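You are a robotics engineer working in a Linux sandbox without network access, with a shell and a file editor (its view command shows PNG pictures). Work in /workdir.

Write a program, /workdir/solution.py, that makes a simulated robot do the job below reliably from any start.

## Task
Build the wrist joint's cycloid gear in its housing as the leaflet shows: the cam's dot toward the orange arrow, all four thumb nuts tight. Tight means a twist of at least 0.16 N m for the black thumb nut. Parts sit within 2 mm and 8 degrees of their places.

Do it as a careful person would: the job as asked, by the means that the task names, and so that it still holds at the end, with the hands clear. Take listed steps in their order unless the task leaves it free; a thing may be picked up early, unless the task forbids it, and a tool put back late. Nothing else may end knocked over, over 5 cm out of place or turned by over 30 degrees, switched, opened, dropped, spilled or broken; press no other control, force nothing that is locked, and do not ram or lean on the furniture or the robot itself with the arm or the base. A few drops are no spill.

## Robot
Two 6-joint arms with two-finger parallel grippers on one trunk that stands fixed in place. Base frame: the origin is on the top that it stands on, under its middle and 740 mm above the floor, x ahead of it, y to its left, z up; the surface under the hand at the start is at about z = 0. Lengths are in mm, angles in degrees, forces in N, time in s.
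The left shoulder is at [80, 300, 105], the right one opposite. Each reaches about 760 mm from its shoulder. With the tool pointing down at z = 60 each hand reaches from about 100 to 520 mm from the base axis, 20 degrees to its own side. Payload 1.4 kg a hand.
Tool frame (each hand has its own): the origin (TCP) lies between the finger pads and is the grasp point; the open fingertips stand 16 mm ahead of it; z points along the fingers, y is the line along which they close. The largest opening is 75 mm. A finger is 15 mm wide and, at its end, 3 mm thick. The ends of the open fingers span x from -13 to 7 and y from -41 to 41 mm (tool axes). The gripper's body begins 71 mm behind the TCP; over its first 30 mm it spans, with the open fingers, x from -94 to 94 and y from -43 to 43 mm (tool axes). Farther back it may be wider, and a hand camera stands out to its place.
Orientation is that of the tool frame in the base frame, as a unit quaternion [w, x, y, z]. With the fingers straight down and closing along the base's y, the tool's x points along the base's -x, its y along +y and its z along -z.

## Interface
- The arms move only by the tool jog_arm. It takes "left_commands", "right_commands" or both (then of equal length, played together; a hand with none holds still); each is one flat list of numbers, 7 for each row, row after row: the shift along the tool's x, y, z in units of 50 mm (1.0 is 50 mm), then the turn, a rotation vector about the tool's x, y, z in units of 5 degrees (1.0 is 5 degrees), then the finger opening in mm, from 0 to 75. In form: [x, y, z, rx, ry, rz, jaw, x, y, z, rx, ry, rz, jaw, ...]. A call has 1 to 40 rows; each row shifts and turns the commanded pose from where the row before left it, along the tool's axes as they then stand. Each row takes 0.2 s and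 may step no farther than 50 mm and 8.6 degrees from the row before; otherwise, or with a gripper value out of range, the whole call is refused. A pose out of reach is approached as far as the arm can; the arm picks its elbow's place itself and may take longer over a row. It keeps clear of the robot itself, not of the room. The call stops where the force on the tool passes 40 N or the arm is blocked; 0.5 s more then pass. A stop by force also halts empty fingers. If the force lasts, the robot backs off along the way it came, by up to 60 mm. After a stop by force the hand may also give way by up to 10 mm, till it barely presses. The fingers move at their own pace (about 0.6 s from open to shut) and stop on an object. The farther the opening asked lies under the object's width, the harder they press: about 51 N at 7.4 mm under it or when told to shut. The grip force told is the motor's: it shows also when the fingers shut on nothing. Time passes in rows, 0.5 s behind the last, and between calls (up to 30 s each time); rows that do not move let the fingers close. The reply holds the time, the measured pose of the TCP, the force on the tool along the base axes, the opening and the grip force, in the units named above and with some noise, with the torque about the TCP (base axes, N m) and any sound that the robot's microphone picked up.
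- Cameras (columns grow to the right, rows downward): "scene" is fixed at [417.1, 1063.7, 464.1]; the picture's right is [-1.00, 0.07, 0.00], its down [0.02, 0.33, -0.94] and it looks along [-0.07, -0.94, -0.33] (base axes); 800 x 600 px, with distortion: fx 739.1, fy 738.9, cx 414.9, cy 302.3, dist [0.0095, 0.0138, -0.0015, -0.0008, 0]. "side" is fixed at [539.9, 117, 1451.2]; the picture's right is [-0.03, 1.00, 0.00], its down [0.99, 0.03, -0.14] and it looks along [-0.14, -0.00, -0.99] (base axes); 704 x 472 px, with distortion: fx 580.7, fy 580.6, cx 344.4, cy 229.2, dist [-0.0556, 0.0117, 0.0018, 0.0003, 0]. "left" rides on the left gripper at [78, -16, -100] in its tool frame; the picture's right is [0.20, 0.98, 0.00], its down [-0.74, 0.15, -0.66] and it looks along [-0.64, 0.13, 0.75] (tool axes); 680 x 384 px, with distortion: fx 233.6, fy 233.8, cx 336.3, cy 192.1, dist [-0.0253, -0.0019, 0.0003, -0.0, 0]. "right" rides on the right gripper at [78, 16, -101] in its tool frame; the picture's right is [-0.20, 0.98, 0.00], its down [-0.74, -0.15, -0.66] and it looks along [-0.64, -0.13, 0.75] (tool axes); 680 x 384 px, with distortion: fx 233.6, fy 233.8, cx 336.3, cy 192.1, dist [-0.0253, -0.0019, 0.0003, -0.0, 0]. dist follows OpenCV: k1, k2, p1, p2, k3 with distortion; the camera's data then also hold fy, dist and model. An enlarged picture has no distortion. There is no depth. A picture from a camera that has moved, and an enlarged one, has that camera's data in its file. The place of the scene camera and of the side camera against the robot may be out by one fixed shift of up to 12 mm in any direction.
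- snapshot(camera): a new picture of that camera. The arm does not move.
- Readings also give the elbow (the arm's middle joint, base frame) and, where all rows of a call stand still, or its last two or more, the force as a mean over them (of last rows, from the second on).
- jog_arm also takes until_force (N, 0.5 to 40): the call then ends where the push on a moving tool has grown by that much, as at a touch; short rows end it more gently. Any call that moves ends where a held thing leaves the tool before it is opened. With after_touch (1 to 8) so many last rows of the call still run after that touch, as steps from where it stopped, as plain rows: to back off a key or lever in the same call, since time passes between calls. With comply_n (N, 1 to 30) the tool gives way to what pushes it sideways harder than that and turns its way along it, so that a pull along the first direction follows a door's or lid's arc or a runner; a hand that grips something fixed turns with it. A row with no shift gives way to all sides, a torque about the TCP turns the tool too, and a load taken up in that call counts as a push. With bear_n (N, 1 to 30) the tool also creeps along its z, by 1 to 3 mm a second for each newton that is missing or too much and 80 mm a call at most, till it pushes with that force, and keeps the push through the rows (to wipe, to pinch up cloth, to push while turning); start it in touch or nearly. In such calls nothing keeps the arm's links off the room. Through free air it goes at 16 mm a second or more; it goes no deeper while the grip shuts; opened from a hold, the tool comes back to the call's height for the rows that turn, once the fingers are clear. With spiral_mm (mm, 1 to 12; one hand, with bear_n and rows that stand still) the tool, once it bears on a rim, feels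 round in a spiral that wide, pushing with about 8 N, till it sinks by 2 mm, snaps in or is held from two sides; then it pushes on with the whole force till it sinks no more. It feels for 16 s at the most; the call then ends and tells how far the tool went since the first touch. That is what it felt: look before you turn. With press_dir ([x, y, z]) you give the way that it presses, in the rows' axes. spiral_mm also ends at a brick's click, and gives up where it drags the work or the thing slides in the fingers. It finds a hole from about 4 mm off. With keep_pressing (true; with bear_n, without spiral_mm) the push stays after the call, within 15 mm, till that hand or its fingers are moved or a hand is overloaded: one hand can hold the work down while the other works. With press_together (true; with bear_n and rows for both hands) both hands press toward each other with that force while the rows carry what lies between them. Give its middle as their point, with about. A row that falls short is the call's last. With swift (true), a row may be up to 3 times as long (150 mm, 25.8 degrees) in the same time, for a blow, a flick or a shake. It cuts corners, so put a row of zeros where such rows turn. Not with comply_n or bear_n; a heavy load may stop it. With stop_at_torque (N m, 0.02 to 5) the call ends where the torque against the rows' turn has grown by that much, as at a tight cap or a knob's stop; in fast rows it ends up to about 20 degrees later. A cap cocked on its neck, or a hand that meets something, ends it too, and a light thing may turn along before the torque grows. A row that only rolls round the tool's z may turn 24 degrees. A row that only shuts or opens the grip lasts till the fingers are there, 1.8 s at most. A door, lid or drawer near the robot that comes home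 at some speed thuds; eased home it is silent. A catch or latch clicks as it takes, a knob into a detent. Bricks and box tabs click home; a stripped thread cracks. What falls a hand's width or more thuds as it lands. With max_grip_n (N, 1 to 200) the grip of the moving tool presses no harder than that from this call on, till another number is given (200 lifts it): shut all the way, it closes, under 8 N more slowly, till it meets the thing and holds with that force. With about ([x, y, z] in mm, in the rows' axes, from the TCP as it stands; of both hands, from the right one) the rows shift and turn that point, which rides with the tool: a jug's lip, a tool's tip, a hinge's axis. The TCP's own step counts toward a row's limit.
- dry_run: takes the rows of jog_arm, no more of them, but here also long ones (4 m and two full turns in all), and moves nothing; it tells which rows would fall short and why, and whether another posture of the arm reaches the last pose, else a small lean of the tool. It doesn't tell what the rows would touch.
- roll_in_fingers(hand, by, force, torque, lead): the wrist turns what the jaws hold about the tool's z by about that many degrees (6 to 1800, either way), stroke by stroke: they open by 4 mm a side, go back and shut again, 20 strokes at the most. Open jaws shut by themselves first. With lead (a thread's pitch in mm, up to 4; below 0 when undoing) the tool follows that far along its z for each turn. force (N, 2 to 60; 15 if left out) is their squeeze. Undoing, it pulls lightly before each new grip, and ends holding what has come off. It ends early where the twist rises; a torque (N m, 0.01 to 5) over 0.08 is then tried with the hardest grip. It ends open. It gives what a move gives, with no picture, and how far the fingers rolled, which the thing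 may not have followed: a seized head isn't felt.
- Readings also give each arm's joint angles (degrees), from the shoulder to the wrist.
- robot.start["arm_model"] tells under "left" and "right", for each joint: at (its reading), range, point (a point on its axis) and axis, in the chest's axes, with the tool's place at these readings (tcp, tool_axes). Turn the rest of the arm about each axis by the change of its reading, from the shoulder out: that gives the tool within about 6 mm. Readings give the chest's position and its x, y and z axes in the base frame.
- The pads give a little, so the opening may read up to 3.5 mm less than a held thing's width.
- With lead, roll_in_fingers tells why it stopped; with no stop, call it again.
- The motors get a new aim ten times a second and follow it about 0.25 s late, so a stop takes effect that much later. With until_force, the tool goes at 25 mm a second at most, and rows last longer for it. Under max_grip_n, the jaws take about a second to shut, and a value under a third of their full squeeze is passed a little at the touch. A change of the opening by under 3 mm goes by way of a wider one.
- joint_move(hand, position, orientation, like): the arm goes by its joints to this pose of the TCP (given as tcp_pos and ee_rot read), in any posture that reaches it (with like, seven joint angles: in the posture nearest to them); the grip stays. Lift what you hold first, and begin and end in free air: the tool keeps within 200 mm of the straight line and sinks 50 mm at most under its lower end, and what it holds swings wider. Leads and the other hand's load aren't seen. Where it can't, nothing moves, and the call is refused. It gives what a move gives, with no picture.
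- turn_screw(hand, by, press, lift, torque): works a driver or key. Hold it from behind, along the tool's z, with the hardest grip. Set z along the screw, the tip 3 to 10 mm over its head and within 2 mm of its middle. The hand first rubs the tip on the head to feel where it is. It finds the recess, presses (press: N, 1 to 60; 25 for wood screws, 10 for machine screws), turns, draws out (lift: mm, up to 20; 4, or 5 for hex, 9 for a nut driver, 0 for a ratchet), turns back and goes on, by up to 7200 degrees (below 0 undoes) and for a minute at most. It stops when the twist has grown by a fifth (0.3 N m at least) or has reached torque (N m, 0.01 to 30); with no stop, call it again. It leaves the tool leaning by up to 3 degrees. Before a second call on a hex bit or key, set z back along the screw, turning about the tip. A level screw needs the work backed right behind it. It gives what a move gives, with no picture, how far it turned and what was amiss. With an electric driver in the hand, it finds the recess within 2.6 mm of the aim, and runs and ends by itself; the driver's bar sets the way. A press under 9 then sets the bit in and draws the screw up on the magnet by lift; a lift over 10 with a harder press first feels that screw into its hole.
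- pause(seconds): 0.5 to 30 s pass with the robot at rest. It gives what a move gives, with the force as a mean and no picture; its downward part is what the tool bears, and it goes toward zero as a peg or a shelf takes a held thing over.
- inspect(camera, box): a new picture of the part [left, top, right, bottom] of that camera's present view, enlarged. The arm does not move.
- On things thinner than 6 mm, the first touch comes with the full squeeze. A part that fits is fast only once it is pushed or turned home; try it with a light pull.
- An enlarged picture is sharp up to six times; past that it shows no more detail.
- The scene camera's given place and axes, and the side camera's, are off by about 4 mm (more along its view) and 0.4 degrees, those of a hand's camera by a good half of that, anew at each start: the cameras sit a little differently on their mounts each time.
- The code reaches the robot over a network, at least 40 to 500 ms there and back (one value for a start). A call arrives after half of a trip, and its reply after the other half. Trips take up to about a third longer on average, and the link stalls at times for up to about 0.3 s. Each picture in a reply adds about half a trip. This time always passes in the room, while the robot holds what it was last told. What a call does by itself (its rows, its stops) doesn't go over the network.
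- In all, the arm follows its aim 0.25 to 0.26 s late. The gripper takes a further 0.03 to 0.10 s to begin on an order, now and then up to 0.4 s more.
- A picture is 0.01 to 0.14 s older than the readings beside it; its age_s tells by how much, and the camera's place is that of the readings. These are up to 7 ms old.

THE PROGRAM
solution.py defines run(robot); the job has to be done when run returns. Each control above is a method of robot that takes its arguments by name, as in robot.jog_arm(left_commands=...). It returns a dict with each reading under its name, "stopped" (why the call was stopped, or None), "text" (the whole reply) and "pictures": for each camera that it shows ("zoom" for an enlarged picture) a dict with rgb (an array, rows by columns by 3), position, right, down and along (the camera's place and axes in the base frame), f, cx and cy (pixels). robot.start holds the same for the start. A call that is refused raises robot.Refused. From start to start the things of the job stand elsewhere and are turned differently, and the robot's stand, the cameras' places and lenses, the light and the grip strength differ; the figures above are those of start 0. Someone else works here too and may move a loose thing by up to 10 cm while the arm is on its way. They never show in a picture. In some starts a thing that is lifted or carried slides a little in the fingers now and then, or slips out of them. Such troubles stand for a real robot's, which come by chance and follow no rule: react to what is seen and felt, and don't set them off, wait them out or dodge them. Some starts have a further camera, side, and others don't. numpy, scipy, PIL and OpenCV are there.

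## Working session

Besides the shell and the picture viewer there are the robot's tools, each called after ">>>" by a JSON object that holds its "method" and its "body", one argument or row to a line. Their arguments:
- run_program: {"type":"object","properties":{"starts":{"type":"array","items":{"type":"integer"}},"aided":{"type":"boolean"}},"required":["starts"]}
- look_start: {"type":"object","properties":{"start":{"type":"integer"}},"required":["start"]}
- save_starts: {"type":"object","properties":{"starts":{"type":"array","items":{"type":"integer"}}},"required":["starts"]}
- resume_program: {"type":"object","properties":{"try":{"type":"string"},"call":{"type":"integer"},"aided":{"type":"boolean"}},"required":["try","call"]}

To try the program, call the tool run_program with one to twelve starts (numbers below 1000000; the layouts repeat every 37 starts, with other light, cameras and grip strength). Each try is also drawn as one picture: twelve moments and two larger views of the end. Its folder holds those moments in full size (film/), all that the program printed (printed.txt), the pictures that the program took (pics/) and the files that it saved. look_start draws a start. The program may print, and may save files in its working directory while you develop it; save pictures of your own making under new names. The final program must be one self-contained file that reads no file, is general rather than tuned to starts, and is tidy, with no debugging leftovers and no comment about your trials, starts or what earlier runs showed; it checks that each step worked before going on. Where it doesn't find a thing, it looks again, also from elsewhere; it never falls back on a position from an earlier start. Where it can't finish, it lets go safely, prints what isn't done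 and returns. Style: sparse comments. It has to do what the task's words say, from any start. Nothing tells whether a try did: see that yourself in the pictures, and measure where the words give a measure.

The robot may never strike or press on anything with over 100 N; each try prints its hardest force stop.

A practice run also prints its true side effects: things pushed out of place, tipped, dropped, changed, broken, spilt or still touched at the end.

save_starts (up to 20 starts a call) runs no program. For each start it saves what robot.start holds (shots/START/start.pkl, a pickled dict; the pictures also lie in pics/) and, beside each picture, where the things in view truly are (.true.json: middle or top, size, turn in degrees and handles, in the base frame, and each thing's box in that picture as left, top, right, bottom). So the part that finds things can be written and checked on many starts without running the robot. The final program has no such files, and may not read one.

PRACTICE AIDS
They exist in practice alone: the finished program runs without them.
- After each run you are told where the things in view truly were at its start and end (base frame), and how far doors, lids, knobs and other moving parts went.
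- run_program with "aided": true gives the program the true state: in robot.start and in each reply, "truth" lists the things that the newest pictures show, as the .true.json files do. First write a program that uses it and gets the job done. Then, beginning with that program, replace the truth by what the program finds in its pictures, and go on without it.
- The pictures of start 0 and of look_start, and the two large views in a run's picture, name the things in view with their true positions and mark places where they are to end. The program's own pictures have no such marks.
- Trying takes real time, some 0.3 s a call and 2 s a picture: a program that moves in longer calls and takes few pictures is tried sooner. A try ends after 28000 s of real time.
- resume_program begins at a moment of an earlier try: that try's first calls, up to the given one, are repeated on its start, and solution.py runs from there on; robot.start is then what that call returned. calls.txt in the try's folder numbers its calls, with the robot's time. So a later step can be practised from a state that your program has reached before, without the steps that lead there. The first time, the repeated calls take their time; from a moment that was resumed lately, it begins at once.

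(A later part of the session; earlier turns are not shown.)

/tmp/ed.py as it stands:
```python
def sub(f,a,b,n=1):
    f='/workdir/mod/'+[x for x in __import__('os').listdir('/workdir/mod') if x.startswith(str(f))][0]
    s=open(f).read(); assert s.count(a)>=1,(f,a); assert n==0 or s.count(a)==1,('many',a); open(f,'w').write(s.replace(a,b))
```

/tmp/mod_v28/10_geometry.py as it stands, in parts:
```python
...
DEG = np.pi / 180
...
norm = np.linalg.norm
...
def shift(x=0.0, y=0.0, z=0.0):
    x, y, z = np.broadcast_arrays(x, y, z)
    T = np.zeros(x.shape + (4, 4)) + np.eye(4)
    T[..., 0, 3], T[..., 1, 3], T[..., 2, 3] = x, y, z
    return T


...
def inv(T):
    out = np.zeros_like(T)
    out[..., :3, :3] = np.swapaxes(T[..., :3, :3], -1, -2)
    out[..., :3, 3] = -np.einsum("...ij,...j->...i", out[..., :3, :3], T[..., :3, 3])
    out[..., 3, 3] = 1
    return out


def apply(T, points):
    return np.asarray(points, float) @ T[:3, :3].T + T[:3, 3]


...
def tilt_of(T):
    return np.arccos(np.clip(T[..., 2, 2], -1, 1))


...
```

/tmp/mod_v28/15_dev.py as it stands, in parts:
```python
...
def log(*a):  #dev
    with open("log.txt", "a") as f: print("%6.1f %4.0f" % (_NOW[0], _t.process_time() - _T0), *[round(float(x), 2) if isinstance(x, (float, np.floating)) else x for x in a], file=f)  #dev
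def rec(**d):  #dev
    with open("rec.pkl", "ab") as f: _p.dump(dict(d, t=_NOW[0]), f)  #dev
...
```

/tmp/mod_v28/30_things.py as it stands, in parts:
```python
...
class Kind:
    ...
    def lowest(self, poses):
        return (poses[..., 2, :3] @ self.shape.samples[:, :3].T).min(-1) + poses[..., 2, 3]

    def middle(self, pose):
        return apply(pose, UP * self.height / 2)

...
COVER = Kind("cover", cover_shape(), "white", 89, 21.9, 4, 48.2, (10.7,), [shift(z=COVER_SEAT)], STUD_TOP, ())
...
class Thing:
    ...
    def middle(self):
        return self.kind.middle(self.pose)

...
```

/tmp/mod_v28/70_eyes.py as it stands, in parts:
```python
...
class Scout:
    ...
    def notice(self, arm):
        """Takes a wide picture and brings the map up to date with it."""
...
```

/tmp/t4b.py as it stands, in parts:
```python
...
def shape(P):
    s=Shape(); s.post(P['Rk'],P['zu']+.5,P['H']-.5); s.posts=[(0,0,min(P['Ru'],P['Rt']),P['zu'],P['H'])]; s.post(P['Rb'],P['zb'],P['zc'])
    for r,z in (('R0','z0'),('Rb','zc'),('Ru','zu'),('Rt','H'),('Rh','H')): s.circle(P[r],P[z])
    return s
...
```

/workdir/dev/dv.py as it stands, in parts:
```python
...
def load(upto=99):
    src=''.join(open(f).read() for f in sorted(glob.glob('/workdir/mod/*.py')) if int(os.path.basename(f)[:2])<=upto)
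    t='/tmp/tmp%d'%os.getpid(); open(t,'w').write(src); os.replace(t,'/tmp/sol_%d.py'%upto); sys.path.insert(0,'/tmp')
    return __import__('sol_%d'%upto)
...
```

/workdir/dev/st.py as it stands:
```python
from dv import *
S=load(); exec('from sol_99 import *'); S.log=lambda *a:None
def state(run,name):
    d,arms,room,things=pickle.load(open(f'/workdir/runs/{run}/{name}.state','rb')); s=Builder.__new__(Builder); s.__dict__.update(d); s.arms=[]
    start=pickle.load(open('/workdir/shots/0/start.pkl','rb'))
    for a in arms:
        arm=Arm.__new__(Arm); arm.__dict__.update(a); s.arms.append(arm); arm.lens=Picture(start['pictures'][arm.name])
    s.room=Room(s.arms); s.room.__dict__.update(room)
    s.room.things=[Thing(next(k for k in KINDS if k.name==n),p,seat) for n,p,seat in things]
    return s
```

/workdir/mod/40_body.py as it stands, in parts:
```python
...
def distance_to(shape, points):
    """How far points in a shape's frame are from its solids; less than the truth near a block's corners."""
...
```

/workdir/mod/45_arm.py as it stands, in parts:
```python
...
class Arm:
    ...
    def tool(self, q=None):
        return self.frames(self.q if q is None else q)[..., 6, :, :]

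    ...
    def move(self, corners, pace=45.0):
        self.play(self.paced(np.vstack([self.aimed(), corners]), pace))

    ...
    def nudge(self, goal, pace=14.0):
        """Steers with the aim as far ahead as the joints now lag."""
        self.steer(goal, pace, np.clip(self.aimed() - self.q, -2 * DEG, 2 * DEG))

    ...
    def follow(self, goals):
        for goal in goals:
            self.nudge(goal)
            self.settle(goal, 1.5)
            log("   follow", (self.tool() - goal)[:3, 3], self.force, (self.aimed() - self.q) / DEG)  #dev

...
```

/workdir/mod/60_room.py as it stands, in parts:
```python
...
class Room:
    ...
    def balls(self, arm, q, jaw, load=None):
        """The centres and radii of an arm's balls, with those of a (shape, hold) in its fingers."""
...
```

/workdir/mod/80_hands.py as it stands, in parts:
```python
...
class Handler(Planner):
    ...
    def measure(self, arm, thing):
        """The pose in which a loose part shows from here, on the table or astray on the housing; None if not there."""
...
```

```bash
cd /workdir && grep -n -E "HARD|PULL|press|pulled|TROUBLE|LOST|blob|sight|put |SLID|hold" runs/031_start133/log.txt | sed -n 20,140p | cut -c1-170
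```

```text
82: 117.7   59 blob black [ 758.81 -127.67    9.  ] thumb nut
85: 117.7   59 HARD thumb nut 745.33 inf 10.0
86: 117.7   62 PULL 70.0 9 [ 14.59 -55.89]
109: 144.3   63 sight thumb nut right  q [ 10.03  67.69  52.85 -14.47  -2.47  78.36] moved [ 0.    0.    0.   -6.13 -3.19 -3.48] lag [-0.07 -0.05  0.14 -0.19  0.04 -0.01]
130: 157.6   65   press [-0.22  2.25  3.21] [-4.2 -0.4  0.5] 70
135: 159.4   67   pulled [ 1.62 -0.64 -2.6 ] [0.7 0.1 0. ] None
140: 163.1   68   pulled [ 3.87 -5.93 -2.48] [-1.1 -0.7  1. ] None
145: 166.4   69   pulled [  6.36 -12.02  -1.38] [1.4 1.3 0.8] None
147: 169.5   70   pulled [  9.36 -19.53  -0.87] [ 2.1 -0.2 -0.8] (array([-5.06,  7.23, -2.5 ]), np.float64(0.0))
151: 170.9   71 blob black [ 762.84 -121.42    9.  ] cam
166: 182.9   71 HARD cam 734.77 inf 10.0
167: 182.9   76 PULL 73.0 9 [ 14.81 -59.59]
192: 204.2   78 blob black [ 749.81 -118.85    9.  ] None
196: 204.2   80 sight cam right  q [  9.95  67.69  53.   -17.6   -1.88  62.73] moved [ 0.    0.   49.75  0.78  0.84 -4.  ] lag [-0.06 -0.11  0.09 -0.1  -0.14 -0.09]
215: 222.1   80 HARD cam 735.87 inf 10.0
216: 222.1   83 PULL 73.0 9 [ 14.79 -58.34]
236: 237.7   85 blob black [ 750.03 -118.54    9.  ] None
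240: 237.7   87 sight cam right  q [ 10.02  66.42  55.25 -18.97  -1.54  62.74] moved [ 0.    0.    0.   -0.89 -0.18 -4.  ] lag [-0.09  0.13 -0.24  0.38 -0.42 -0.08]
258: 253.4   91   press [ 0.42 -0.32  2.58] [-0.9 -0.5  0. ] 110
262: 255.3   93   pulled [ 2.07 -6.26 -4.91] [ 2.5 -0.1 -0.1] (array([15.51, 11.53,  0.42]), np.float64(90.0))
285: 275.6   94 HARD cam 737.38 inf 10.0
286: 275.6   98 PULL 73.0 9 [ 13.55 -58.5 ]
305: 293.2  100 sight cam right  q [ 10.22  66.    57.98 -21.02   2.17  80.13] moved [  0.     0.   116.63  -0.05  -9.13  -1.44] lag [-0.07 -0.11  0.21 -0.11 -0.11 -0.24]
325: 310.0  100 HARD cam 729.77 inf 10.0
326: 310.0  104 PULL 73.0 9 [ 15.93 -60.36]
350: 332.1  107 sight cam right  q [  9.98  67.74  53.04 -17.94  -3.91  61.93] moved [ 0.    0.    0.   -1.38 -0.69 -4.  ] lag [-0.06 -0.14  0.17  0.15 -0.35  0.03]
368: 346.4  111   press [ 0.9  -0.12 -4.55] [ 3.2  0.5 -1. ] 128
372: 348.2  113   pulled [ 3.7  -4.76 -6.24] [1.7 0.2 1. ] None
376: 352.2  114   pulled [  6.56 -10.41  -4.03] [ 3.6  1.8 -0.4] None
380: 356.0  116   pulled [  9.14 -18.25  -3.8 ] [-4.  -0.2  0.9] None
384: 359.6  118   pulled [ 11.   -25.3   -2.05] [2.7 0.7 1.2] None
388: 363.5  120   pulled [ 13.55 -31.41  -1.18] [0.8 0.1 1.4] None
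392: 367.0  122   pulled [ 15.53 -38.59  -0.99] [0.3 0.4 0.3] (array([ 9.71, 18.6 , -8.07]), np.float64(90.0))
396: 370.5  124   pulled [ 16.98 -45.59  -0.8 ] [1.7 0.4 0.8] (array([ 4.1 ,  0.74, -9.78]), np.float64(90.0))
400: 373.5  126   pulled [ 18.49 -55.08  -0.72] [-0.4 -0.6  0.4] (array([ 8.26, 19.87, -9.42]), np.float64(90.0))
420: 390.4  126 HARD cam 734.58 inf 10.0
421: 390.4  129 PULL 64.0 3 [-23.24 -18.97]
427: 400.7  131 blob black [ 723.58 -115.48    9.  ] None
433: 400.7  133 blob black [ 676.74 -166.78    9.  ] None
437: 400.7  135 sight cam right  q [   5.61   64.92   45.48    5.75  -31.31 -104.02] moved [ 0.    0.    0.   -1.64  4.86  2.22] lag [ 0.2   0.07 -0.02  0.83 -0.03 -0.21]
455: 418.7  138   press [ 0.23  0.51 -3.63] [ 0.4 -0.4 -0.2] 174
459: 420.4  140   pulled [-2.9  -3.61 -3.49] [ 1.4 -0.2 -0.8] (array([-2.38,  9.21, -7.07]), np.float64(90.0))
463: 423.8  142   pulled [-7.53 -7.92 -3.63] [1.9 0.  0.2] None
467: 427.0  144   pulled [-14.23 -12.61  -4.05] [1.6 0.7 0.4] None
471: 430.1  146   pulled [-22.47 -19.07 -13.02] [1.5 0.2 0.1] None
476: 433.6  147 blob black [ 776.22 -172.39    9.  ] thumb nut
479: 433.6  147 blob black [ 699.04 -139.89    9.  ] None
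482: 433.6  148 blob black [ 657.76 -181.15    9.  ] None
483: 433.6  148 HARD thumb nut 730.31 inf 10.0
484: 433.6  153 PULL 64.0 3 [-84.72   6.85]
488: 453.7  154 sight thumb nut right  q [  3.25  60.25  55.03   0.21 -24.23  80.08] moved [ 0.    0.   -1.09  0.92 -4.09 -2.51] lag [ 0.13 -0.57  0.09 -0.24  0.19  0.46]
503: 468.0  156   press [-0.17  0.93  1.88] [-0.5 -0.3  1.6] 202
508: 470.7  156   pulled [-8.68  0.67 -8.3 ] [ 5.2 -0.4 -0.2] None
513: 472.4  156   pulled [-17.47   0.5  -12.53] [ 5.1  0.  -0.5] None
518: 474.2  156   pulled [-26.06   1.11 -13.7 ] [ 5.7  0.5 -2.1] None
523: 475.8  156   pulled [-33.93   2.69 -13.11] [ 1.7 -0.1 -0.8] None
528: 477.4  156   pulled [-41.75   2.99 -13.57] [ 1.9  0.5 -1.1] None
533: 479.0  157   pulled [-50.66   3.49 -13.32] [ 0.8 -0.3 -0.2] None
538: 480.6  157   pulled [-58.88   4.   -13.86] [ 0.9 -0.2 -0.2] None
543: 482.2  157   pulled [-67.65   4.48 -13.57] [ 1.2  0.7 -0.2] None
548: 483.8  157   pulled [-75.65   4.55 -13.18] [ 2.3  0.3 -0.7] None
553: 485.4  157   pulled [-84.46   5.21 -13.11] [ 1.6  0.1 -0.9] None
555: 487.6  157 HARD cam 708.11 inf 10.0
556: 487.6  160 PULL 61.0 3 [-42.99 -34.3 ]
557: 497.8  161 LOST cam [ 760.13 -194.32   18.  ]
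560: 497.8  161 blob black [ 775.69 -171.24    9.  ] None
563: 497.8  162 blob black [ 700.45 -137.44    9.  ] None
566: 497.8  163 blob black [ 657.11 -179.73    9.  ] None
567: 497.8  163 HARD thumb nut 646.62 inf 10.0
568: 497.8  168 PULL 49.0 3 [-62.83 -57.24]
569: 512.8  168 LOST thumb nut [ 696.47 -159.14    5.1 ]
575: 512.8  170 blob black [ 772.94 -169.25    9.  ] thumb nut
576: 512.8  170 HARD thumb nut 727.98 inf 10.0
577: 512.8  172 PULL 64.0 3 [-17.02 -24.7 ]
580: 524.9  173 blob black [ 685.73 -154.01    9.  ] None
585: 524.9  174 sight thumb nut right  q [   4.3    64.07   44.57   11.87  -40.16 -111.4 ] moved [ 0.    0.   37.16 -0.72  5.   -0.87] lag [ 0.17  0.23 -0.05  0.59 -0.01 
586: 524.9  174 HARD thumb nut 730.06 inf 10.0
587: 524.9  177 PULL 64.0 3 [-48.57 -69.75]
590: 531.6  177 blob black [ 687.56 -153.82    9.  ] None
593: 531.6  178 sight thumb nut right  q [   5.07   64.43   45.6     9.11  -36.31 -107.98] moved [  0.     0.   -42.56  -4.7   -2.28  -2.88] lag [ 0.23 -0.57  0.57 -0.15 
594: 531.6  178 HARD thumb nut 730.98 inf 10.0
595: 531.6  180 PULL 67.0 3 [-22.81 -19.48]
599: 539.2  181 sight thumb nut right  q [   4.56   64.8    46.      6.33  -41.34 -108.8 ] moved [ 0.    0.    4.43  0.49  2.72 -3.81] lag [-0.02 -0.13  0.82 -0.19 -0.03 
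615: 550.0  182   press [ 0.26  0.34 -0.76] [ 0.4 -0.1 -0.2] 272
618: 551.7  183   pulled [-3.33 -3.46  0.02] [2.9 0.2 1.3] (array([ 2.44,  1.74, -3.67]), np.float64(48.0))
622: 553.8  185   pulled [-10.61 -11.44   0.84] [ 1.5 -0.4  0.1] (array([7.2 , 8.04, 2.96]), np.float64(90.0))
626: 556.8  186   pulled [-18.02 -18.94   0.12] [ 0.1 -0.3 -1.1] (array([12.45, 13.86,  2.43]), np.float64(90.0))
628: 560.0  186 HARD thumb nut 708.1 inf 10.0
629: 560.0  189 PULL 64.0 3 [-77.53 -34.84]
633: 571.7  191 blob black [ 762.52 -169.68    9.  ] thumb nut
637: 571.7  192 sight thumb nut right  q [  1.22  60.72  52.89   0.09 -21.28  81.88] moved [  0.     0.    -1.96 -16.22  -9.12  -4.03] lag [ 0.04  0.46 -0.31  0.29 -0.07 
638: 571.7  192 HARD thumb nut 719.68 inf 10.0
639: 571.7  194 PULL 70.0 3 [-27.1  -12.87]
643: 584.0  196 sight thumb nut right  q [  2.37  64.06  46.29   8.48 -51.06 -99.09] moved [ 0.    0.    0.55 -1.6   1.93 -4.03] lag [ 0.1   0.31 -0.11  0.32 -0.01  0.18]
661: 596.0  198   press [ 0.77  0.16 -0.99] [ 3.3 -0.2  0.9] 297
666: 598.0  199   pulled [-4.16 -5.2   0.49] [ 5.1  0.  -0.8] None
671: 600.5  200   pulled [-13.33  -9.58  -0.85] [ 1.3 -0.2  0.8] None
676: 603.1  202   pulled [-26.08 -14.2  -14.89] [ 1.3  0.8 -0.5] (array([5.41, 1.06, 0.82]), np.float64(180.0))
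678: 606.6  202 LOST thumb nut [ 748.52 -182.89   11.36]
684: 606.6  204 blob black [ 760.82 -191.77    9.  ] thumb nut
687: 606.6  205 blob black [ 659.27 -179.54    9.  ] None
688: 606.6  205 HARD thumb nut 711.93 inf 10.0
689: 606.6  207 PULL 64.0 3 [-65.46 -54.22]
692: 615.3  208 blob black [ 680.54 -163.41    9.  ] None
697: 615.3  209 sight thumb nut right  q [  3.26  62.51  46.48  14.07 -43.81 -99.85] moved [ 0.    0.    0.    0.05  3.14 -2.56] lag [0.2  0.14 0.03 0.34 0.24 0.06]
717: 628.4  212   press [ 1.14  1.93 -1.07] [ 4.1 -0.4 -0.7] 333
722: 629.9  214   pulled [-2.39 -4.29 -0.95] [6.1 1.2 0.6] (array([ 0.19,  0.91, -3.05]), np.float64(180.0))
727: 633.2  216   pulled [-7.74 -9.46 -0.39] [ 5.   0.4 -0.3] (array([ 2.37,  2.39, -3.1 ]), np.float64(180.0))
732: 635.9  217   pulled [-13.87 -14.96  -0.36] [ 1.3 -0.9  0.3] (array([ 3.35,  4.79, -3.83]), np.float64(180.0))
737: 638.5  218   pulled [-21.12 -21.03  -1.34] [ 2.7 -0.1  0.9] (array([ 8.49,  9.14, -3.6 ]), np.float64(180.0))
741: 641.5  219 blob black [ 660.51 -187.69    9.  ] None
742: 641.5  219 HARD thumb nut 696.69 inf 10.0
743: 641.5  222 PULL 58.0 3 [-77.56 -34.78]
748: 653.1  224 sight thumb nut right  q [  1.34  61.36  48.42  10.47 -20.15  79.55] moved [ 0.    0.   -0.   -5.08  4.76 -4.  ] lag [ 0.13  0.26 -0.18  0.05  0.31  0.45]
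772: 668.5  227   press [ 1.12 -1.01 -2.28] [0.2 0.6 0. ] 366
777: 669.9  229   pulled [-3.44 -2.04 -1.82] [ 3.  -0.2  1.1] (array([ -0.64,   0.08, -18.92]), np.float64(0.0))
782: 672.7  230   pulled [-11.53  -4.63  -0.77] [4.7 0.5 0.8] (array([ 3.  , -0.23, -1.77]), np.float64(180.0))
787: 675.4  231   pulled [-19.58  -8.13  -0.67] [2.9 0.5 0. ] (array([ 8.72,  2.65, -2.41]), np.float64(180.0))
789: 678.5  231 HARD thumb nut 680.63 6.17 10.0
792: 682.1  232 blob black [ 677.35 -263.05    9.  ] None
795: 682.1  233 blob black [ 709.16 -191.6     9.  ] None
```

```bash
cd /workdir && grep -n -E "HARD|PULL|press|pulled|TROUBLE|LOST|blob|sight|put |SLID|hold|ident gear" runs/031_start22/log.txt | sed -n 18,120p | cut -c1-170
```

```text
95: 139.5   62 blob black [  65.26 -223.56    9.  ] None
104: 154.9   65 blob black [422.36  21.41   9.  ] None
112: 154.9   68 blob black [387.92  56.02   9.  ] None
115: 154.9   69 blob black [161.39 191.9    9.  ] cam
121: 154.9   71 blob black [ 72.45 228.3    9.  ] None
124: 175.0   72 blob gold [ 435.8  -212.55    8.  ] roller
131: 179.5   74 blob black [ 286.17 -187.42    9.  ] None
133: 179.5   75 blob white [ 429.71 -851.06    9.  ] None
140: 189.2   78 blob black [ 62.36 229.73   9.  ] None
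146: 189.2   80 blob black [ 80.32 383.15   9.  ] None
150: 199.1   81 blob red [ 228.35 -272.47    5.  ] bearing
156: 199.1   83 blob black [ 101.67 -270.6     9.  ] None
162: 199.1   85 blob black [ 772.21 -125.19    9.  ] thumb nut
165: 199.1   85 HARD thumb nut 741.12 inf 10.0
166: 199.1   88 PULL 70.0 9 [ 14.72 -55.22]
189: 235.7   88 sight thumb nut right  q [  9.01  66.82  53.92 -14.15  -7.46  68.91] moved [ 0.    0.    0.    0.52 -1.95  0.7 ] lag [ 0.1  -0.25  0.34 -0.26  0.29 -0.1 ]
204: 250.9   89   press [ 1.06 -0.58 -0.66] [0.2 0.1 0. ] 129
209: 253.6   90   pulled [ 3.62 -5.87 -0.21] [-2.5 -0.3  1.6] (array([3.18, 0.94, 4.52]), np.float64(48.0))
211: 257.5   90   pulled [  5.64 -12.19   0.3 ] [ 1.5  1.2 -0.1] (array([-3.12,  3.84,  0.11]), np.float64(0.0))
213: 260.4   91   pulled [  9.37 -19.93   0.77] [ 0.6 -0.1  0.4] (array([-1.02,  4.5 , -1.29]), np.float64(0.0))
215: 263.1   91   pulled [ 12.01 -28.38   1.12] [ 0.4 -0.1 -0.4] (array([-8.13, 12.57,  1.14]), np.float64(0.0))
219: 265.1   92 blob black [ 763.17 -128.81    9.  ] None
241: 286.6   92 HARD thumb nut 741.43 inf 10.0
242: 286.6   96 PULL 70.0 9 [ 13.58 -55.91]
264: 312.6   96 sight thumb nut right  q [  9.74  64.71  58.3  -16.5    2.21  72.16] moved [ 0.    0.   -0.   -1.27  0.85  0.91] lag [ 0.04  0.19 -0.65  0.2   0.12  0.13]
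281: 329.3   97   press [0.47 0.55 1.4 ] [-4.9 -0.2  0.6] 144
283: 331.9   97   pulled [ 3.33 -5.77  0.3 ] [ 1.1  0.6 -0.1] (array([-2.81,  4.88,  0.6 ]), np.float64(0.0))
285: 334.7   97   pulled [  5.98 -12.24   0.39] [1.8 0.9 0.9] (array([-1.52,  4.72, -0.44]), np.float64(0.0))
287: 337.5   97   pulled [  8.91 -21.86   0.38] [ 0.8 -0.2 -0.1] (array([-8.05, 13.4 ,  0.39]), np.float64(0.0))
291: 339.5   98 blob black [ 765.07 -133.85    9.  ] None
311: 359.6   99 HARD thumb nut 739.25 inf 10.0
312: 359.6  102 PULL 70.0 9 [ 13.12 -56.51]
330: 380.8  103 sight thumb nut right  q [  9.69  64.18  59.01 -16.94   4.41  73.  ] moved [ 0.    0.    0.   -0.38  0.35  0.66] lag [ 0.07  0.19 -0.32  0.18  0.29  0.16]
344: 394.2  104   press [-0.43  1.03  1.3 ] [ 0.3 -0.6  1.1] 155
346: 396.8  104   pulled [ 3.59 -6.49  0.96] [ 0.7  0.9 -0.6] (array([-2.38,  4.99,  0.58]), np.float64(0.0))
348: 399.6  104   pulled [  6.21 -13.58   1.02] [ 1.3  0.7 -0.3] (array([-0.44,  4.1 , -1.13]), np.float64(0.0))
353: 402.3  105   pulled [  8.65 -21.23   0.84] [ 1.5  0.3 -0.1] (array([-6.23, 10.64,  0.23]), np.float64(0.0))
369: 419.0  106 HARD thumb nut 738.31 inf 10.0
370: 419.0  107 PULL 67.0 3 [-16.64 -24.96]
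372: 424.0  107 sight thumb nut right  q [ 9.98 63.58 50.32 -4.52  9.99 82.36] moved [ 0.    0.    0.   -1.41  2.16  0.24] lag [ 0.1   0.27  0.03 -0.08 -0.14  0.29]
387: 438.4  108   press [-0.23 -0.53 -2.02] [-5.3  0.1  0.2] 167
389: 440.9  108   pulled [-3.59 -5.13 -0.67] [2.7 0.4 0.2] (array([ 1.66, -1.56,  0.38]), np.float64(0.0))
391: 443.4  108   pulled [-10.06 -14.56  -1.87] [ 6.   0.8 -0.6] (array([ 1.6 ,  2.97, -0.66]), np.float64(0.0))
394: 445.8  109   pulled [-16.59 -25.33  -7.76] [ 1.9 -0.8  0. ] (array([ 3.21, 15.34,  4.9 ]), np.float64(48.0))
396: 449.1  109 HARD thumb nut 716.4 inf 10.0
397: 449.1  118 PULL 67.0 9 [ 10.88 -62.24]
418: 479.6  119 blob black [ 757.81 -159.1     9.  ] None
423: 479.6  120 sight thumb nut right  q [ 10.    63.35  57.94 -10.91  16.06  70.4 ] moved [  0.     0.   -84.54   3.47   8.93   0.06] lag [ 0.09 -0.05 -0.31  0.19  0.1  
441: 499.5  120 HARD thumb nut 721.57 inf 10.0
442: 499.5  125 PULL 70.0 3 [-64.48 -55.39]
445: 514.1  126 sight thumb nut right  q [  0.39  58.75  60.23  -8.07 -31.95  65.09] moved [ 0.    0.    1.66  0.47 -0.08 -0.21] lag [ 0.17 -0.43  0.52 -0.94  0.11  0.24]
460: 535.1  128   press [ 0.87 -1.01  0.75] [-0.5 -1.3  1.8] 186
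465: 538.1  129   pulled [-3.96 -5.12 -7.74] [ 4.  -1.5  0.9] None
468: 541.6  129   pulled [-11.   -10.22 -14.43] [2.5 0.5 1.7] (array([11.28, 12.7 , -1.3 ]), np.float64(48.0))
470: 545.1  130 HARD thumb nut 718.84 inf 10.0
471: 545.1  134 PULL 70.0 3 [-64.01 -55.92]
474: 557.6  135 sight thumb nut right  q [  0.79  58.13  61.56  -8.84 -32.03  64.86] moved [ 0.    0.    5.17 -0.51 -1.97  0.05] lag [ 0.09 -0.21 -0.08 -0.45  0.05  0.4 ]
493: 582.3  137   press [0.86 0.74 2.6 ] [-0.7 -1.5  1.6] 203
498: 585.8  138   pulled [-4.39 -2.97 -1.11] [1.4 0.8 1.9] (array([  3.91, -12.92,   6.33]), np.float64(90.0))
503: 589.5  139   pulled [-10.45  -9.05  -0.25] [ 3.4 -0.4  1.3] (array([ 6.52, -4.47,  0.69]), np.float64(48.0))
507: 592.9  140   pulled [-15.84 -14.36  -2.62] [2.9 0.5 0.8] (array([13.56,  4.11,  4.84]), np.float64(90.0))
512: 596.0  141   pulled [-25.65 -21.6  -16.62] [ 1.4 -0.4 -0.3] None
517: 599.3  142   pulled [-31.49 -28.69 -17.28] [1.5 0.2 0. ] None
522: 602.7  143   pulled [-37.22 -33.69 -16.  ] [ 1.3  1.1 -0.6] None
527: 606.0  144   pulled [-44.13 -39.61 -16.76] [ 1.1  0.4 -0.7] None
532: 609.3  146   pulled [-49.47 -45.34 -15.98] [ 1.9 -0.6 -0.5] None
537: 612.5  147   pulled [-55.98 -51.38 -15.83] [-0.6 -1.   0.2] None
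542: 616.0  148   pulled [-62.   -56.72 -16.32] [-1.  -0.3 -0.9] None
544: 620.0  148 LOST thumb nut [ 706.2  -210.56    5.1 ]
549: 620.0  150 blob black [ 759.51 -170.12    9.  ] thumb nut
550: 620.0  150 HARD thumb nut 713.97 inf 10.0
551: 620.0  153 PULL 70.0 3 [-64.55 -55.3 ]
555: 635.9  154 sight thumb nut right  q [  0.26  58.7   60.64  -8.44 -32.23  64.87] moved [ 0.    0.   -0.6  -1.02 -1.55 -0.59] lag [ 0.16 -0.48  0.47 -0.79  0.32  0.42]
575: 660.4  157   press [ 0.58 -0.01 -1.5 ] [ 2.9 -0.7  0.1] 258
579: 663.0  158   pulled [-4.05 -4.   -0.09] [ 3.9  0.4 -0.3] (array([ 3.21,  0.55, -0.27]), np.float64(90.0))
584: 666.5  159   pulled [-10.41 -12.34  -0.98] [ 1.5 -0.1  0.8] (array([ 1.02, -8.18, -7.78]), np.float64(48.0))
589: 669.9  160   pulled [-18.9  -17.54 -10.1 ] [ 1.7 -1.3 -0.5] (array([6.82, 4.62, 3.35]), np.float64(180.0))
594: 673.5  162   pulled [-26.68 -22.65 -12.64] [2.5 0.1 0.7] (array([14.96,  8.48,  3.05]), np.float64(180.0))
599: 677.0  163   pulled [-33.72 -28.14 -12.05] [ 1.2  0.5 -1.1] None
604: 680.4  164   pulled [-40.32 -33.   -12.43] [ 2.2 -0.2 -1.2] None
609: 683.8  165   pulled [-46.95 -38.42 -12.66] [ 1.9 -0.2  0.3] None
614: 687.2  166   pulled [-53.71 -44.22 -12.73] [ 3.9 -0.5 -1.8] None
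619: 690.6  168   pulled [-60.25 -49.62 -12.29] [ 2.4  0.8 -0.4] None
624: 694.1  169   pulled [-66.2  -55.51 -11.56] [ 2.1  0.6 -0.4] None
626: 697.8  169 LOST thumb nut [ 699.5  -216.94   11.33]
632: 697.8  171 blob black [ 744.26 -177.75    9.  ] thumb nut
633: 697.8  171 HARD thumb nut 706.28 inf 10.0
634: 697.8  174 PULL 67.0 3 [-76.93 -36.14]
639: 713.5  175 sight thumb nut right  q [  1.79  60.35  56.6   -3.1  -29.92  64.16] moved [ 0.    0.    0.   -3.66  2.94  0.82] lag [ 0.31 -0.27 -0.01 -0.62  0.62  0.44]
655: 731.6  179   press [ 0.39 -0.32 -1.69] [-0.4  0.5  1.1] 317
660: 734.6  180   pulled [-4.5  -2.27 -1.  ] [3.3 0.3 1.4] (array([ 0.92, -1.36, -0.79]), np.float64(180.0))
665: 738.6  182   pulled [-13.41  -4.83  -0.68] [2.5 0.  1.2] (array([ 2.74, -0.56, -0.87]), np.float64(180.0))
670: 742.0  183   pulled [-20.6   -8.79  -0.75] [ 1.7 -0.2  1.4] (array([ 4.31,  0.29, -1.31]), np.float64(180.0))
675: 745.4  184   pulled [-28.18 -13.49   0.08] [4.2 0.1 0.3] (array([ 6.8 ,  2.72, -1.21]), np.float64(180.0))
677: 749.2  185 HARD thumb nut 682.7 inf 10.0
678: 749.2  188 PULL 61.0 3 [-77.11 -35.77]
683: 757.0  190 sight thumb nut right  q [  1.39  56.15  62.56  -0.6  -21.45  80.83] moved [ 0.    0.    0.   -2.63  3.27  1.46] lag [ 0.32 -0.14 -0.24 -0.12  0.44  0.23]
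702: 773.0  193   press [ 1.08 -0.47 -3.24] [0.7 0.2 2.3] 348
707: 775.2  194   pulled [-4.07 -2.31 -1.48] [2.1 0.1 1.7] None
712: 778.5  195   pulled [-11.09  -6.07  -1.25] [4.2 0.2 0.1] (array([-12.53,   5.84,  -3.7 ]), np.float64(90.0))
717: 782.0  197   pulled [-18.09  -9.62  -0.79] [1.4 0.2 0.3] (array([ 7.24,  2.28, -0.72]), np.float64(180.0))
719: 785.7  197 HARD thumb nut 668.08 4.84 10.0
722: 790.4  198 blob black [ 699.44 -193.08    9.  ] None
```

```bash
cd /workdir && python3 - <<'EOF'
import sys; sys.path.insert(0,'/workdir/dev')
from st import *
s=state('031_start22','survey')
for t in s.room.things: print(t.kind.name,t.middle())
EOF
grep -n -E "cover|white" runs/031_start22/log.txt | cut -c1-170; sed -n 722,900p runs/031_start22/log.txt | grep -v -E "settle|ident" | cut -c1-170 | head -60
```

```text
roller [ 224.81 -169.28    8.  ]
roller [ 287.01 -173.45    8.  ]
roller [280.7  -65.99   8.  ]
roller [328.97 -55.04   8.  ]
disc [259.47  45.81  12.25]
thumb nut [ 404.43 -458.73    7.5 ]
thumb nut [ 400.89 -252.96    7.5 ]
thumb nut [ 691.97 -270.77    7.5 ]
cover [ 518.01 -324.44   10.95]
roller [185.93  74.16   8.  ]
roller [  56.02 -116.13    8.  ]
roller [158.78 -33.09   8.  ]
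flange [454.31 -93.28  20.05]
cam [158.96 193.42   9.  ]
roller [ 435.8  -211.76    8.  ]
bearing [ 230.17 -273.25    5.  ]
thumb nut [ 778.87 -119.91    7.5 ]
48: 107.0   47   ident cover 0 0.97 293 [ 518.01 -324.44   -2.04] 56.84 38
49: 107.0   47 blob white [ 504.38 -329.73    9.  ] cover
132: 179.5   75   ident cover 0 0.15 184 [ 387.36 -841.81   -0.53] 46.21 101
133: 179.5   75 blob white [ 429.71 -851.06    9.  ] None
 790.4  198 blob black [ 699.44 -193.08    9.  ] None
 790.4  199 sight thumb nut right  q [  4.9   49.91  59.41  17.49 -19.71 -12.72] moved [ 0.    0.    0.   -0.91  4.3  -0.76] lag [ 0.31  0.59 -0.79  0.45  0.42  0.13]
 796.1  199     steer [  9.74  12.34 -26.18] -> [-1.37 -0.32  3.56] lag [ 0.13  0.72 -0.69  0.17  0.52  0.27] [1.1 0.4 1.1]
 797.2  201   again [-0.53  0.03  0.03]
 800.7  201     steer [  5.5    3.66 -12.14] -> [-0.04 -0.22 -1.52] lag [ 0.25  0.64 -0.77  0.01  0.73  0.34] [-2.1 -0.1  0.9]
 800.7  202   again [-0.15 -0.21 -0.06]
 803.4  202     steer [ 0.33 -0.02  1.75] -> [ 1.89  0.09 -1.87] lag [ 0.26  0.25 -0.66  0.49  0.71  0.28] [ 1.8  0.3 -0.4]
 806.7  202   at [4.41 1.11 1.81] lag [ 0.21  0.31 -1.32  0.87  0.49 -0.07]
 808.6  202   soft 21.5 10.0
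 809.8  202   width 21.3 56.3 [2.58 0.71 0.71]
 811.5  202     steer [-6.35 -4.48 20.44] -> [-1.21 -0.09 -6.13] lag [-0.05 -0.64  0.34 -0.58 -0.15  0.2 ] [3.7 0.  0.5]
 813.2  202     steer [-7.15 -4.73 25.9 ] -> [-0.3   0.99 -0.04] lag [-0.06 -0.44 -0.22  0.    0.16  0.13] [ 1.2 -0.1 -0.4]
 813.2  202   hold thumb nut 0.88 84 [-1.37 -0.02 -0.1 ] [-0.05 -0.1   0.  ] 375
 822.5  206   hold thumb nut 0.87 85 [-1.19  0.05 -0.32] [ 0.04  0.05 -0.02] 376
 825.2  206     steer [  1.22  13.4  -27.19] -> [-0.86 -4.45  0.38] lag [ 0.52 -0.27  0.75 -0.47 -0.46  0.7 ] [-0.6  1.2  0.3]
 827.3  206     steer [  1.51   8.16 -13.77] -> [0.56 1.19 0.42] lag [ 0.24 -0.16  0.77 -0.49 -0.54  0.55] [ 0.3 -0.5  0.2]
 827.3  206   put thumb nut [ 371.46 -396.01   11.87] 92.0 off [ 0.56  1.19 -1.58]
 830.6  206     steer [ -2.83 -14.66  41.45] -> [ 1.41 -0.53 -1.65] lag [-0.08 -0.83  0.68 -0.34  0.07  0.06] [ 0.2 -0.6 -0.5]
 830.6  206 HARD thumb nut 632.69 1.34 10.0
 835.2  206 sight thumb nut right  q [ 5.84 39.52 76.3  11.16 11.66 13.62] moved [ 0.    0.    0.    3.15  0.41 -0.89] lag [ 0.22  1.07 -1.01  0.28  0.59  0.16]
 838.4  206     steer [ 16.38  -0.57 -28.69] -> [-2.37 -0.9   2.42] lag [ 0.2   0.92 -1.15  0.44  0.48 -0.02] [-2.   1.1  0. ]
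 839.9  206     steer [  7.78  -0.05 -14.2 ] -> [-1.25 -0.58  1.43] lag [ 0.18  0.48 -0.53  0.1   0.5  -0.05] [-1.7 -1.5 -0.8]
 843.2  206   at [-0.98 -0.23 -0.27] lag [ 0.18  0.57 -0.65  0.56  0.3   0.14]
 845.1  206   soft 21.8 10.1
 846.4  206   width 21.3 56.7 [-1.67 -0.31  0.08]
 848.0  206     steer [-9.39  1.97 16.9 ] -> [-0.96 -1.91 -5.35] lag [ 0.22 -0.38 -0.25  0.14  0.24  0.21] [ 0.8 -0.1 -0.3]
 849.7  206     steer [-8.2   3.53 25.29] -> [-1.02 -0.43 -0.28] lag [ 0.3  -0.21 -0.53  0.14  0.51  0.57] [ 1.4 -0.8  0.1]
 849.7  206   hold thumb nut 0.92 79 [ 0.68 -0.06 -1.09] [-0.26 -0.33  0.01] 378
 857.6  210   hold thumb nut 0.95 79 [ 0.67 -0.03 -1.17] [-0.3  -0.44 -0.02] 379
 860.3  210     steer [  9.42  -5.89 -24.35] -> [-0.41 -2.27  0.37] lag [ 0.51 -0.34  0.67 -0.71  0.51  0.45] [ 0.3 -0.4 -0.3]
 862.4  210     steer [  4.27  -0.98 -13.26] -> [ 1.81 -1.75  3.74] lag [ 0.68 -0.04  0.84 -0.37  0.9   0.81] [-0.9 -0.5  1.1]
 862.4  210   put thumb nut [ 357.07 -528.63    0.01] 0.08 off [ 1.81 -1.75  1.74]
 865.9  210     steer [-14.73  11.91  39.18] -> [-0.51 -1.77 -3.33] lag [ 0.46 -0.71 -0.14  0.6   0.43  0.28] [-1.   0.1 -1.1]
 865.9  210 HARD thumb nut 325.28 2.63 10.0
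 870.9  212 sight thumb nut right  q [ 10.62  20.61 107.94  61.6   33.54 -61.92] moved [ 0.    0.    0.35  5.46 -0.41 -0.61] lag [ 0.63  0.87 -1.02  0.77  0.06  0.73]
 875.3  212     steer [  2.15   1.08 -25.39] -> [ 0.04 -1.74  1.11] lag [ 0.42  0.48 -0.14  0.23  0.22  0.35] [-0.1  0.1  1.3]
 876.8  212     steer [ -0.71  -2.22 -13.47] -> [ 0.6  -0.88  1.13] lag [ 0.23  0.75 -0.47  0.67  0.17  0.71] [ 0.2  1.  -1.1]
 880.1  212   at [ 0.9  -1.67 -0.4 ] lag [ 0.41  0.21 -0.41  0.46 -0.08  0.56]
 882.0  212   soft 22.1 9.5
 883.8  212   width 21.1 53.8 [ 0.16 -1.67 -0.57]
 885.2  212     steer [-0.64  6.17 18.47] -> [-1.52 -3.05 -2.94] lag [ 0.54  0.12 -0.84  0.94  0.06  0.69] [-0.6 -0.1 -0.8]
 886.9  212     steer [ 2.66  9.75 23.86] -> [-0.49  0.37  0.36] lag [ 0.47  0.18 -0.84  0.74  0.15  0.82] [-1.7 -0.2  0.1]
 886.9  212   hold thumb nut 0.92 48 [-0.75  0.01 -0.5 ] [0.29 0.24 0.01] 384
 889.6  213     steer [ 0.  0. 40.] -> [-0.29  0.67 -0.85] lag [ 0.46  0.27 -1.16  0.96  0.15  0.81] [-0.3  0.  -0.6]
 889.6  214 blob black [  96.55 -344.74    9.  ] None
 902.0  220   hold thumb nut 0.97 69 [-0.68  0.05 -0.8 ] [0.71 0.82 0.02] 387
 904.8  220     steer [ 13.92  -2.38 -24.85] -> [-1.38 -1.35 -0.65] lag [ 0.58  0.06 -0.03 -0.24  0.64  0.65] [ 1.  -0.6 -0.4]
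 906.9  220     steer [  6.09  -0.36 -12.25] -> [-0.27 -0.38  1.92] lag [ 0.91  0.6  -0.02 -0.56  1.03  0.48] [-1.3 -0.7 -0.3]
 906.9  220   put thumb nut [ 372.28 -388.45    1.84] 4.0 off [-0.27 -0.38 -0.08]
 910.0  220     steer [-16.19   6.28  38.51] -> [-0.75 -2.75 -1.93] lag [ 1.14 -0.41 -0.09  0.24  1.12  0.6 ] [ 0.   0.  -0.1]
```

View /workdir/runs/031_start22/film.png

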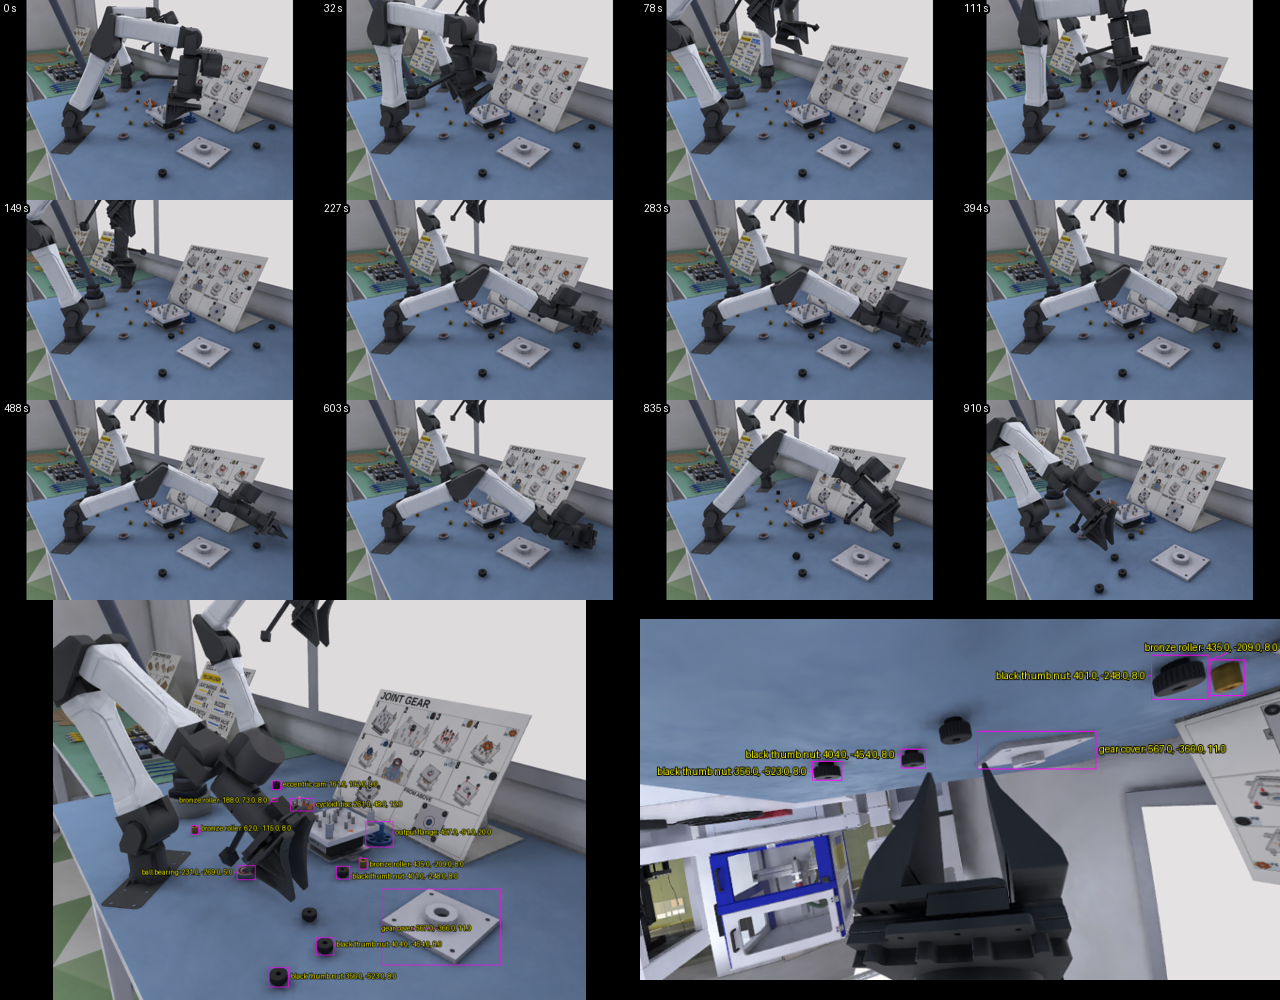

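```bash
cd /workdir && cat mod/15_dev.py | cut -c1-200; python3 - <<'EOF'
import sys; sys.path.insert(0,'/workdir/dev')
from st import *
s=state('031_start22','survey')
f=open('runs/031_start22/rec.pkl','rb'); R=[]
try:
    while True: R.append(pickle.load(f))
except EOFError: pass
if len(R)==1: R=R[0]
cov=[t for t in s.room.things if t.kind is COVER][0]; arm=s.arms[1]
for r in R:
    if r.get('what')=='move' and r['arm']=='right' and r.get('t',r.get('time',0))>200:
        q=np.vstack([r['path'],r['q']]); c,rad,l=s.room.balls(arm,q,r['width'])
        d=distance_to(COVER.shape,apply(inv(cov.pose),c.reshape(-1,3))).reshape(c.shape[:2])-rad
        if d.min()<30: print(round(r.get('t',r.get('time',0))),d.min().round(1),r['force'])
print(R[-1].keys())
EOF
```

```text
import time as _t, pickle as _p, os as _os, zlib as _z  #dev
np.set_printoptions(precision=2, suppress=True, linewidth=250)  #dev
_T0 = _t.process_time(); _NOW = [0.0]; _N = [0]  #dev
def log(*a):  #dev
    with open("log.txt", "a") as f: print("%6.1f %4.0f" % (_NOW[0], _t.process_time() - _T0), *[round(float(x), 2) if isinstance(x, (float, np.floating)) else x for x in a], file=f)  #dev
def rec(**d):  #dev
    with open("rec.pkl", "ab") as f: _p.dump(dict(d, t=_NOW[0]), f)  #dev
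def odd(reply):  #dev
    _NOW[0] = reply["time"]  #dev
    for l in reply["text"].split("\n"):  #dev
        if l.split(":")[0].replace("left_", "").replace("right_", "") not in ("time", "tcp_pos", "ee_rot", "force", "torque", "grip_width", "gripper_force", "joint angles", "elbow", "chest position", 
def _save(s, name):  #dev
    _p.dump((s.__dict__ | {"arms": None, "room": None}, [dict(a.__dict__, robot=None, reply=None, load=None, lens=None) for a in s.arms], dict(housing=s.room.housing, leaflet=s.room.leaflet), [(t.kind
def _name(shape): return next((k.name for k in KINDS if k.shape is shape), "housing" if shape is HOUSING else "closed" if shape is CLOSED_HOUSING else None)  #dev
def show(name, picture, *items):  #dev
    im = (255 * (picture.rgb[:, :, ::-1] / 255.0) ** 0.8).astype("u1").copy(); _N[0] += 1  #dev
    for it, col in zip(items, [(0, 0, 255), (0, 255, 0), (255, 0, 255)] * 9):  #dev
        for u in outline(picture, *it)[1]: cv2.circle(im, tuple(int(x) for x in u * 16), 14, col, -1, cv2.LINE_AA, 4)  #dev
    it = items[0] if items else (None, None)  #dev
    rec(what="show", n=_N[0], name=name, key=_z.crc32(picture.rgb[::8, ::8].tobytes()), place=picture.place, kind=_name(it[0]), pose=it[1], others=[(_name(s), p) for s, p in (it[2] if len(it) > 2 else
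    cv2.imwrite("ov_%03d_%s.jpg" % (_N[0], name.replace(" ", "_")), im, [1, 80]); return _N[0]  #dev
538 26.8 [ 4.  -1.5  0.9]
542 26.5 [2.5 0.5 1.7]
596 27.0 [ 1.4 -0.4 -0.3]
599 20.6 [1.5 0.2 0. ]
603 18.3 [ 1.3  1.1 -0.6]
606 17.5 [ 1.1  0.4 -0.7]
609 18.3 [ 1.9 -0.6 -0.5]
612 18.0 [-0.6 -1.   0.2]
616 18.2 [-1.  -0.3 -0.9]
620 18.2 [ 0.3  0.1 -0.5]
670 28.7 [ 1.7 -1.3 -0.5]
674 20.6 [2.5 0.1 0.7]
677 20.4 [ 1.2  0.5 -1.1]
680 20.2 [ 2.2 -0.2 -1.2]
684 19.8 [ 1.9 -0.2  0.3]
687 20.0 [ 3.9 -0.5 -1.8]
691 18.3 [ 2.4  0.8 -0.4]
694 10.3 [ 2.1  0.6 -0.4]
698 10.3 [-0.1  0.2 -1. ]
745 24.8 [4.2 0.1 0.3]
749 27.3 [-1.5  0.5 -0.9]
775 29.4 [2.1 0.1 1.7]
778 22.2 [4.2 0.2 0.1]
782 19.5 [1.4 0.2 0.3]
786 24.2 [ 0.6 -0.3 -0.2]
796 13.1 [1.1 0.4 1.1]
797 14.6 [-4.2 -0.2  0.6]
801 18.4 [-2.1 -0.1  0.9]
803 21.4 [ 1.8  0.3 -0.4]
805 19.7 [-4.  -0.2 -0.7]
806 23.2 [-2.9  0.  -0.6]
807 20.7 [-3.5 -0.7  0.1]
809 20.8 [-1.   0.1  0.1]
810 20.9 [ 1.2 -0.1 -0.9]
812 12.6 [3.7 0.  0.5]
813 14.4 [ 1.2 -0.1 -0.4]
835 26.4 [2.8 1.3 0.8]
838 13.9 [-2.   1.1  0. ]
840 15.1 [-1.7 -1.5 -0.8]
841 18.8 [-4.5 -0.4  0. ]
842 18.1 [ 0.4  0.2 -0.5]
843 19.6 [-1.1 -0.5 -0.5]
845 19.8 [-0.6 -0.3  0.7]
846 19.6 [-0.4 -0.3  0.2]
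848 13.3 [ 0.8 -0.1 -0.3]
850 18.6 [ 1.4 -0.8  0.1]
875 19.9 [-0.1  0.1  1.3]
877 16.7 [ 0.2  1.  -1.1]
878 14.2 [-1.1 -0.4  0.5]
879 14.4 [ 0.4 -0.4  0.3]
880 15.0 [ 1.5  0.8 -0.4]
882 17.1 [ 0.  -0.3 -0.5]
884 17.8 [-0.2 -0.4  0.5]
885 19.2 [-0.6 -0.1 -0.8]
887 26.3 [-1.7 -0.2  0.1]
dict_keys(['what', 'arm', 'before', 'path', 'q', 'force', 'torque', 'load', 'jaw', 'width', 't'])
```

```bash
cd /workdir && python3 - <<'EOF'
import sys; sys.path.insert(0,'/tmp')
from ed import sub
sub(80,"""            arm.nudge(shift(z=(passage[-1] - arm.tool())[2, 3]) @ arm.tool())
            self.notice(arm)
        finally:
            arm.follow(passage[-2::-1])
""","""            raised = shift(z=(passage[-1] - arm.tool())[2, 3]) @ arm.tool()
            arm.nudge(raised)
            self.notice(arm)
            seen = self.measure(arm, thing)
            log("  left at", None if seen is None else ((seen - thing.pose)[:3, 3], tilt_of(seen) / DEG))  #dev
            if seen is not None:
                thing.pose = shift(z=-thing.kind.lowest(seen)) @ seen
        finally:
            depths = norm((np.r_[passage, [arm.tool()]] - passage[0])[:, :3, 3], axis=1)
            arm.follow(passage[:-1][depths[:-2] < depths[-1] - 5][::-1])
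""")
sub(80,"""        for q in path[1:]:
            arm.move([q], 5)
""","""        for q in path[1:]:
            arm.move([q], 5)
            if (arm.tool() - tool)[2, 3] < -7:
                log("  dropped off")  #dev
                return
""")
sub(80,'''"""Presses lightly on a part and moves the hand, for as long as the part is seen to follow."""''','''"""Presses lightly on a part and moves the hand, till the fingers sink off the part or it is seen to lag."""''')
EOF
sed -n '/def pull_near/,$p' mod/80_hands.py | grep -v '#dev$'; grep -n "pulled" runs/02[678]*/log.txt | awk '{print $0}' | grep -E -- "-[6-9]\.[0-9]+ *\] \[|-1[0-9]\.[0-9]+ *\] \[" | head -20 | cut -c1-200; grep -c pulled runs/02[678]*/log.txt | grep -v ":0"
```

```text
    def pull_near(self, thing, arm, tool, way_in, drag):
        """Draws a part that lies beyond grasp over the table, and leaves by the way it came."""
        arm.jaw, hook = 0.0, shift(*-thing.middle()) @ tool
        shortfalls = np.outer(np.arange(0, 25, 1.5), unit((arm.foot - thing.middle()) * (1, 1, 0)))

        def laid_on(part, rises=(-6, way_in[-2, 2, 3])):
            """The fingers on the part's far edge, or as near to that as the arm gets."""
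            tools = shift(*(thing.kind.middle(part) + shortfalls).T) @ hook
            return tools[np.isnan(arm.joints(shift(z=rises)[:, None] @ tools)).any((0, 2)).argmin()]

        passage = way_in[:-2] @ laid_on(thing.pose, way_in[:-2, 2, 3])
        self.go(arm, arm.joints(passage[0]))
        try:
            arm.follow(passage[1:])
            pose = self.sight(arm, thing, passage[-1])
            if pose is None:
                return
            for lead in way_in[-2:]:
                arm.follow([lead @ laid_on(pose)])
                seen = self.measure(arm, thing)
                pose = pose if seen is None else seen
            self.drag_along(arm, thing, pose, laid_on(pose), drag)
            raised = shift(z=(passage[-1] - arm.tool())[2, 3]) @ arm.tool()
            arm.nudge(raised)
            self.notice(arm)
            seen = self.measure(arm, thing)
            if seen is not None:
                thing.pose = shift(z=-thing.kind.lowest(seen)) @ seen
        finally:
            depths = norm((np.r_[passage, [arm.tool()]] - passage[0])[:, :3, 3], axis=1)
            arm.follow(passage[:-1][depths[:-2] < depths[-1] - 5][::-1])

    def drag_along(self, arm, thing, pose, tool, drag):
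        """Presses lightly on a part and moves the hand, till the fingers sink off the part or it is seen to lag."""
        arm.settle(shift(z=4) @ tool, 1.0)
        path = arm.joints(shift(z=-6) @ drag @ tool)
        if np.isnan(path).any():
            raise Trouble(f"the {thing.kind.name} is out of reach")
        path += arm.aimed() - arm.q
        arm.move(path[:1], 4)
        start = shift(z=-thing.kind.lowest(pose)) @ pose
        for q in path[1:]:
            arm.move([q], 5)
            if (arm.tool() - tool)[2, 3] < -7:
                return
            thing.pose = shift(*(arm.tool() - tool)[:2, 3]) @ start
            seen = self.measure(arm, thing)
            if seen is None or abs(tilt_of(seen) - tilt_of(start)) > 20 * DEG:
                continue
            if norm((thing.kind.middle(seen) - thing.middle())[:2]) > 6:
                thing.pose = shift(z=-thing.kind.lowest(seen)) @ seen
                return

runs/026_start92/log.txt:15
runs/026_start95/log.txt:10
runs/027_start123/log.txt:17
runs/028_start132/log.txt:7
runs/028_start134/log.txt:7
runs/028_start139/log.txt:11
runs/028_start140/log.txt:3
runs/028_start143/log.txt:16
runs/028_start145/log.txt:2
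```

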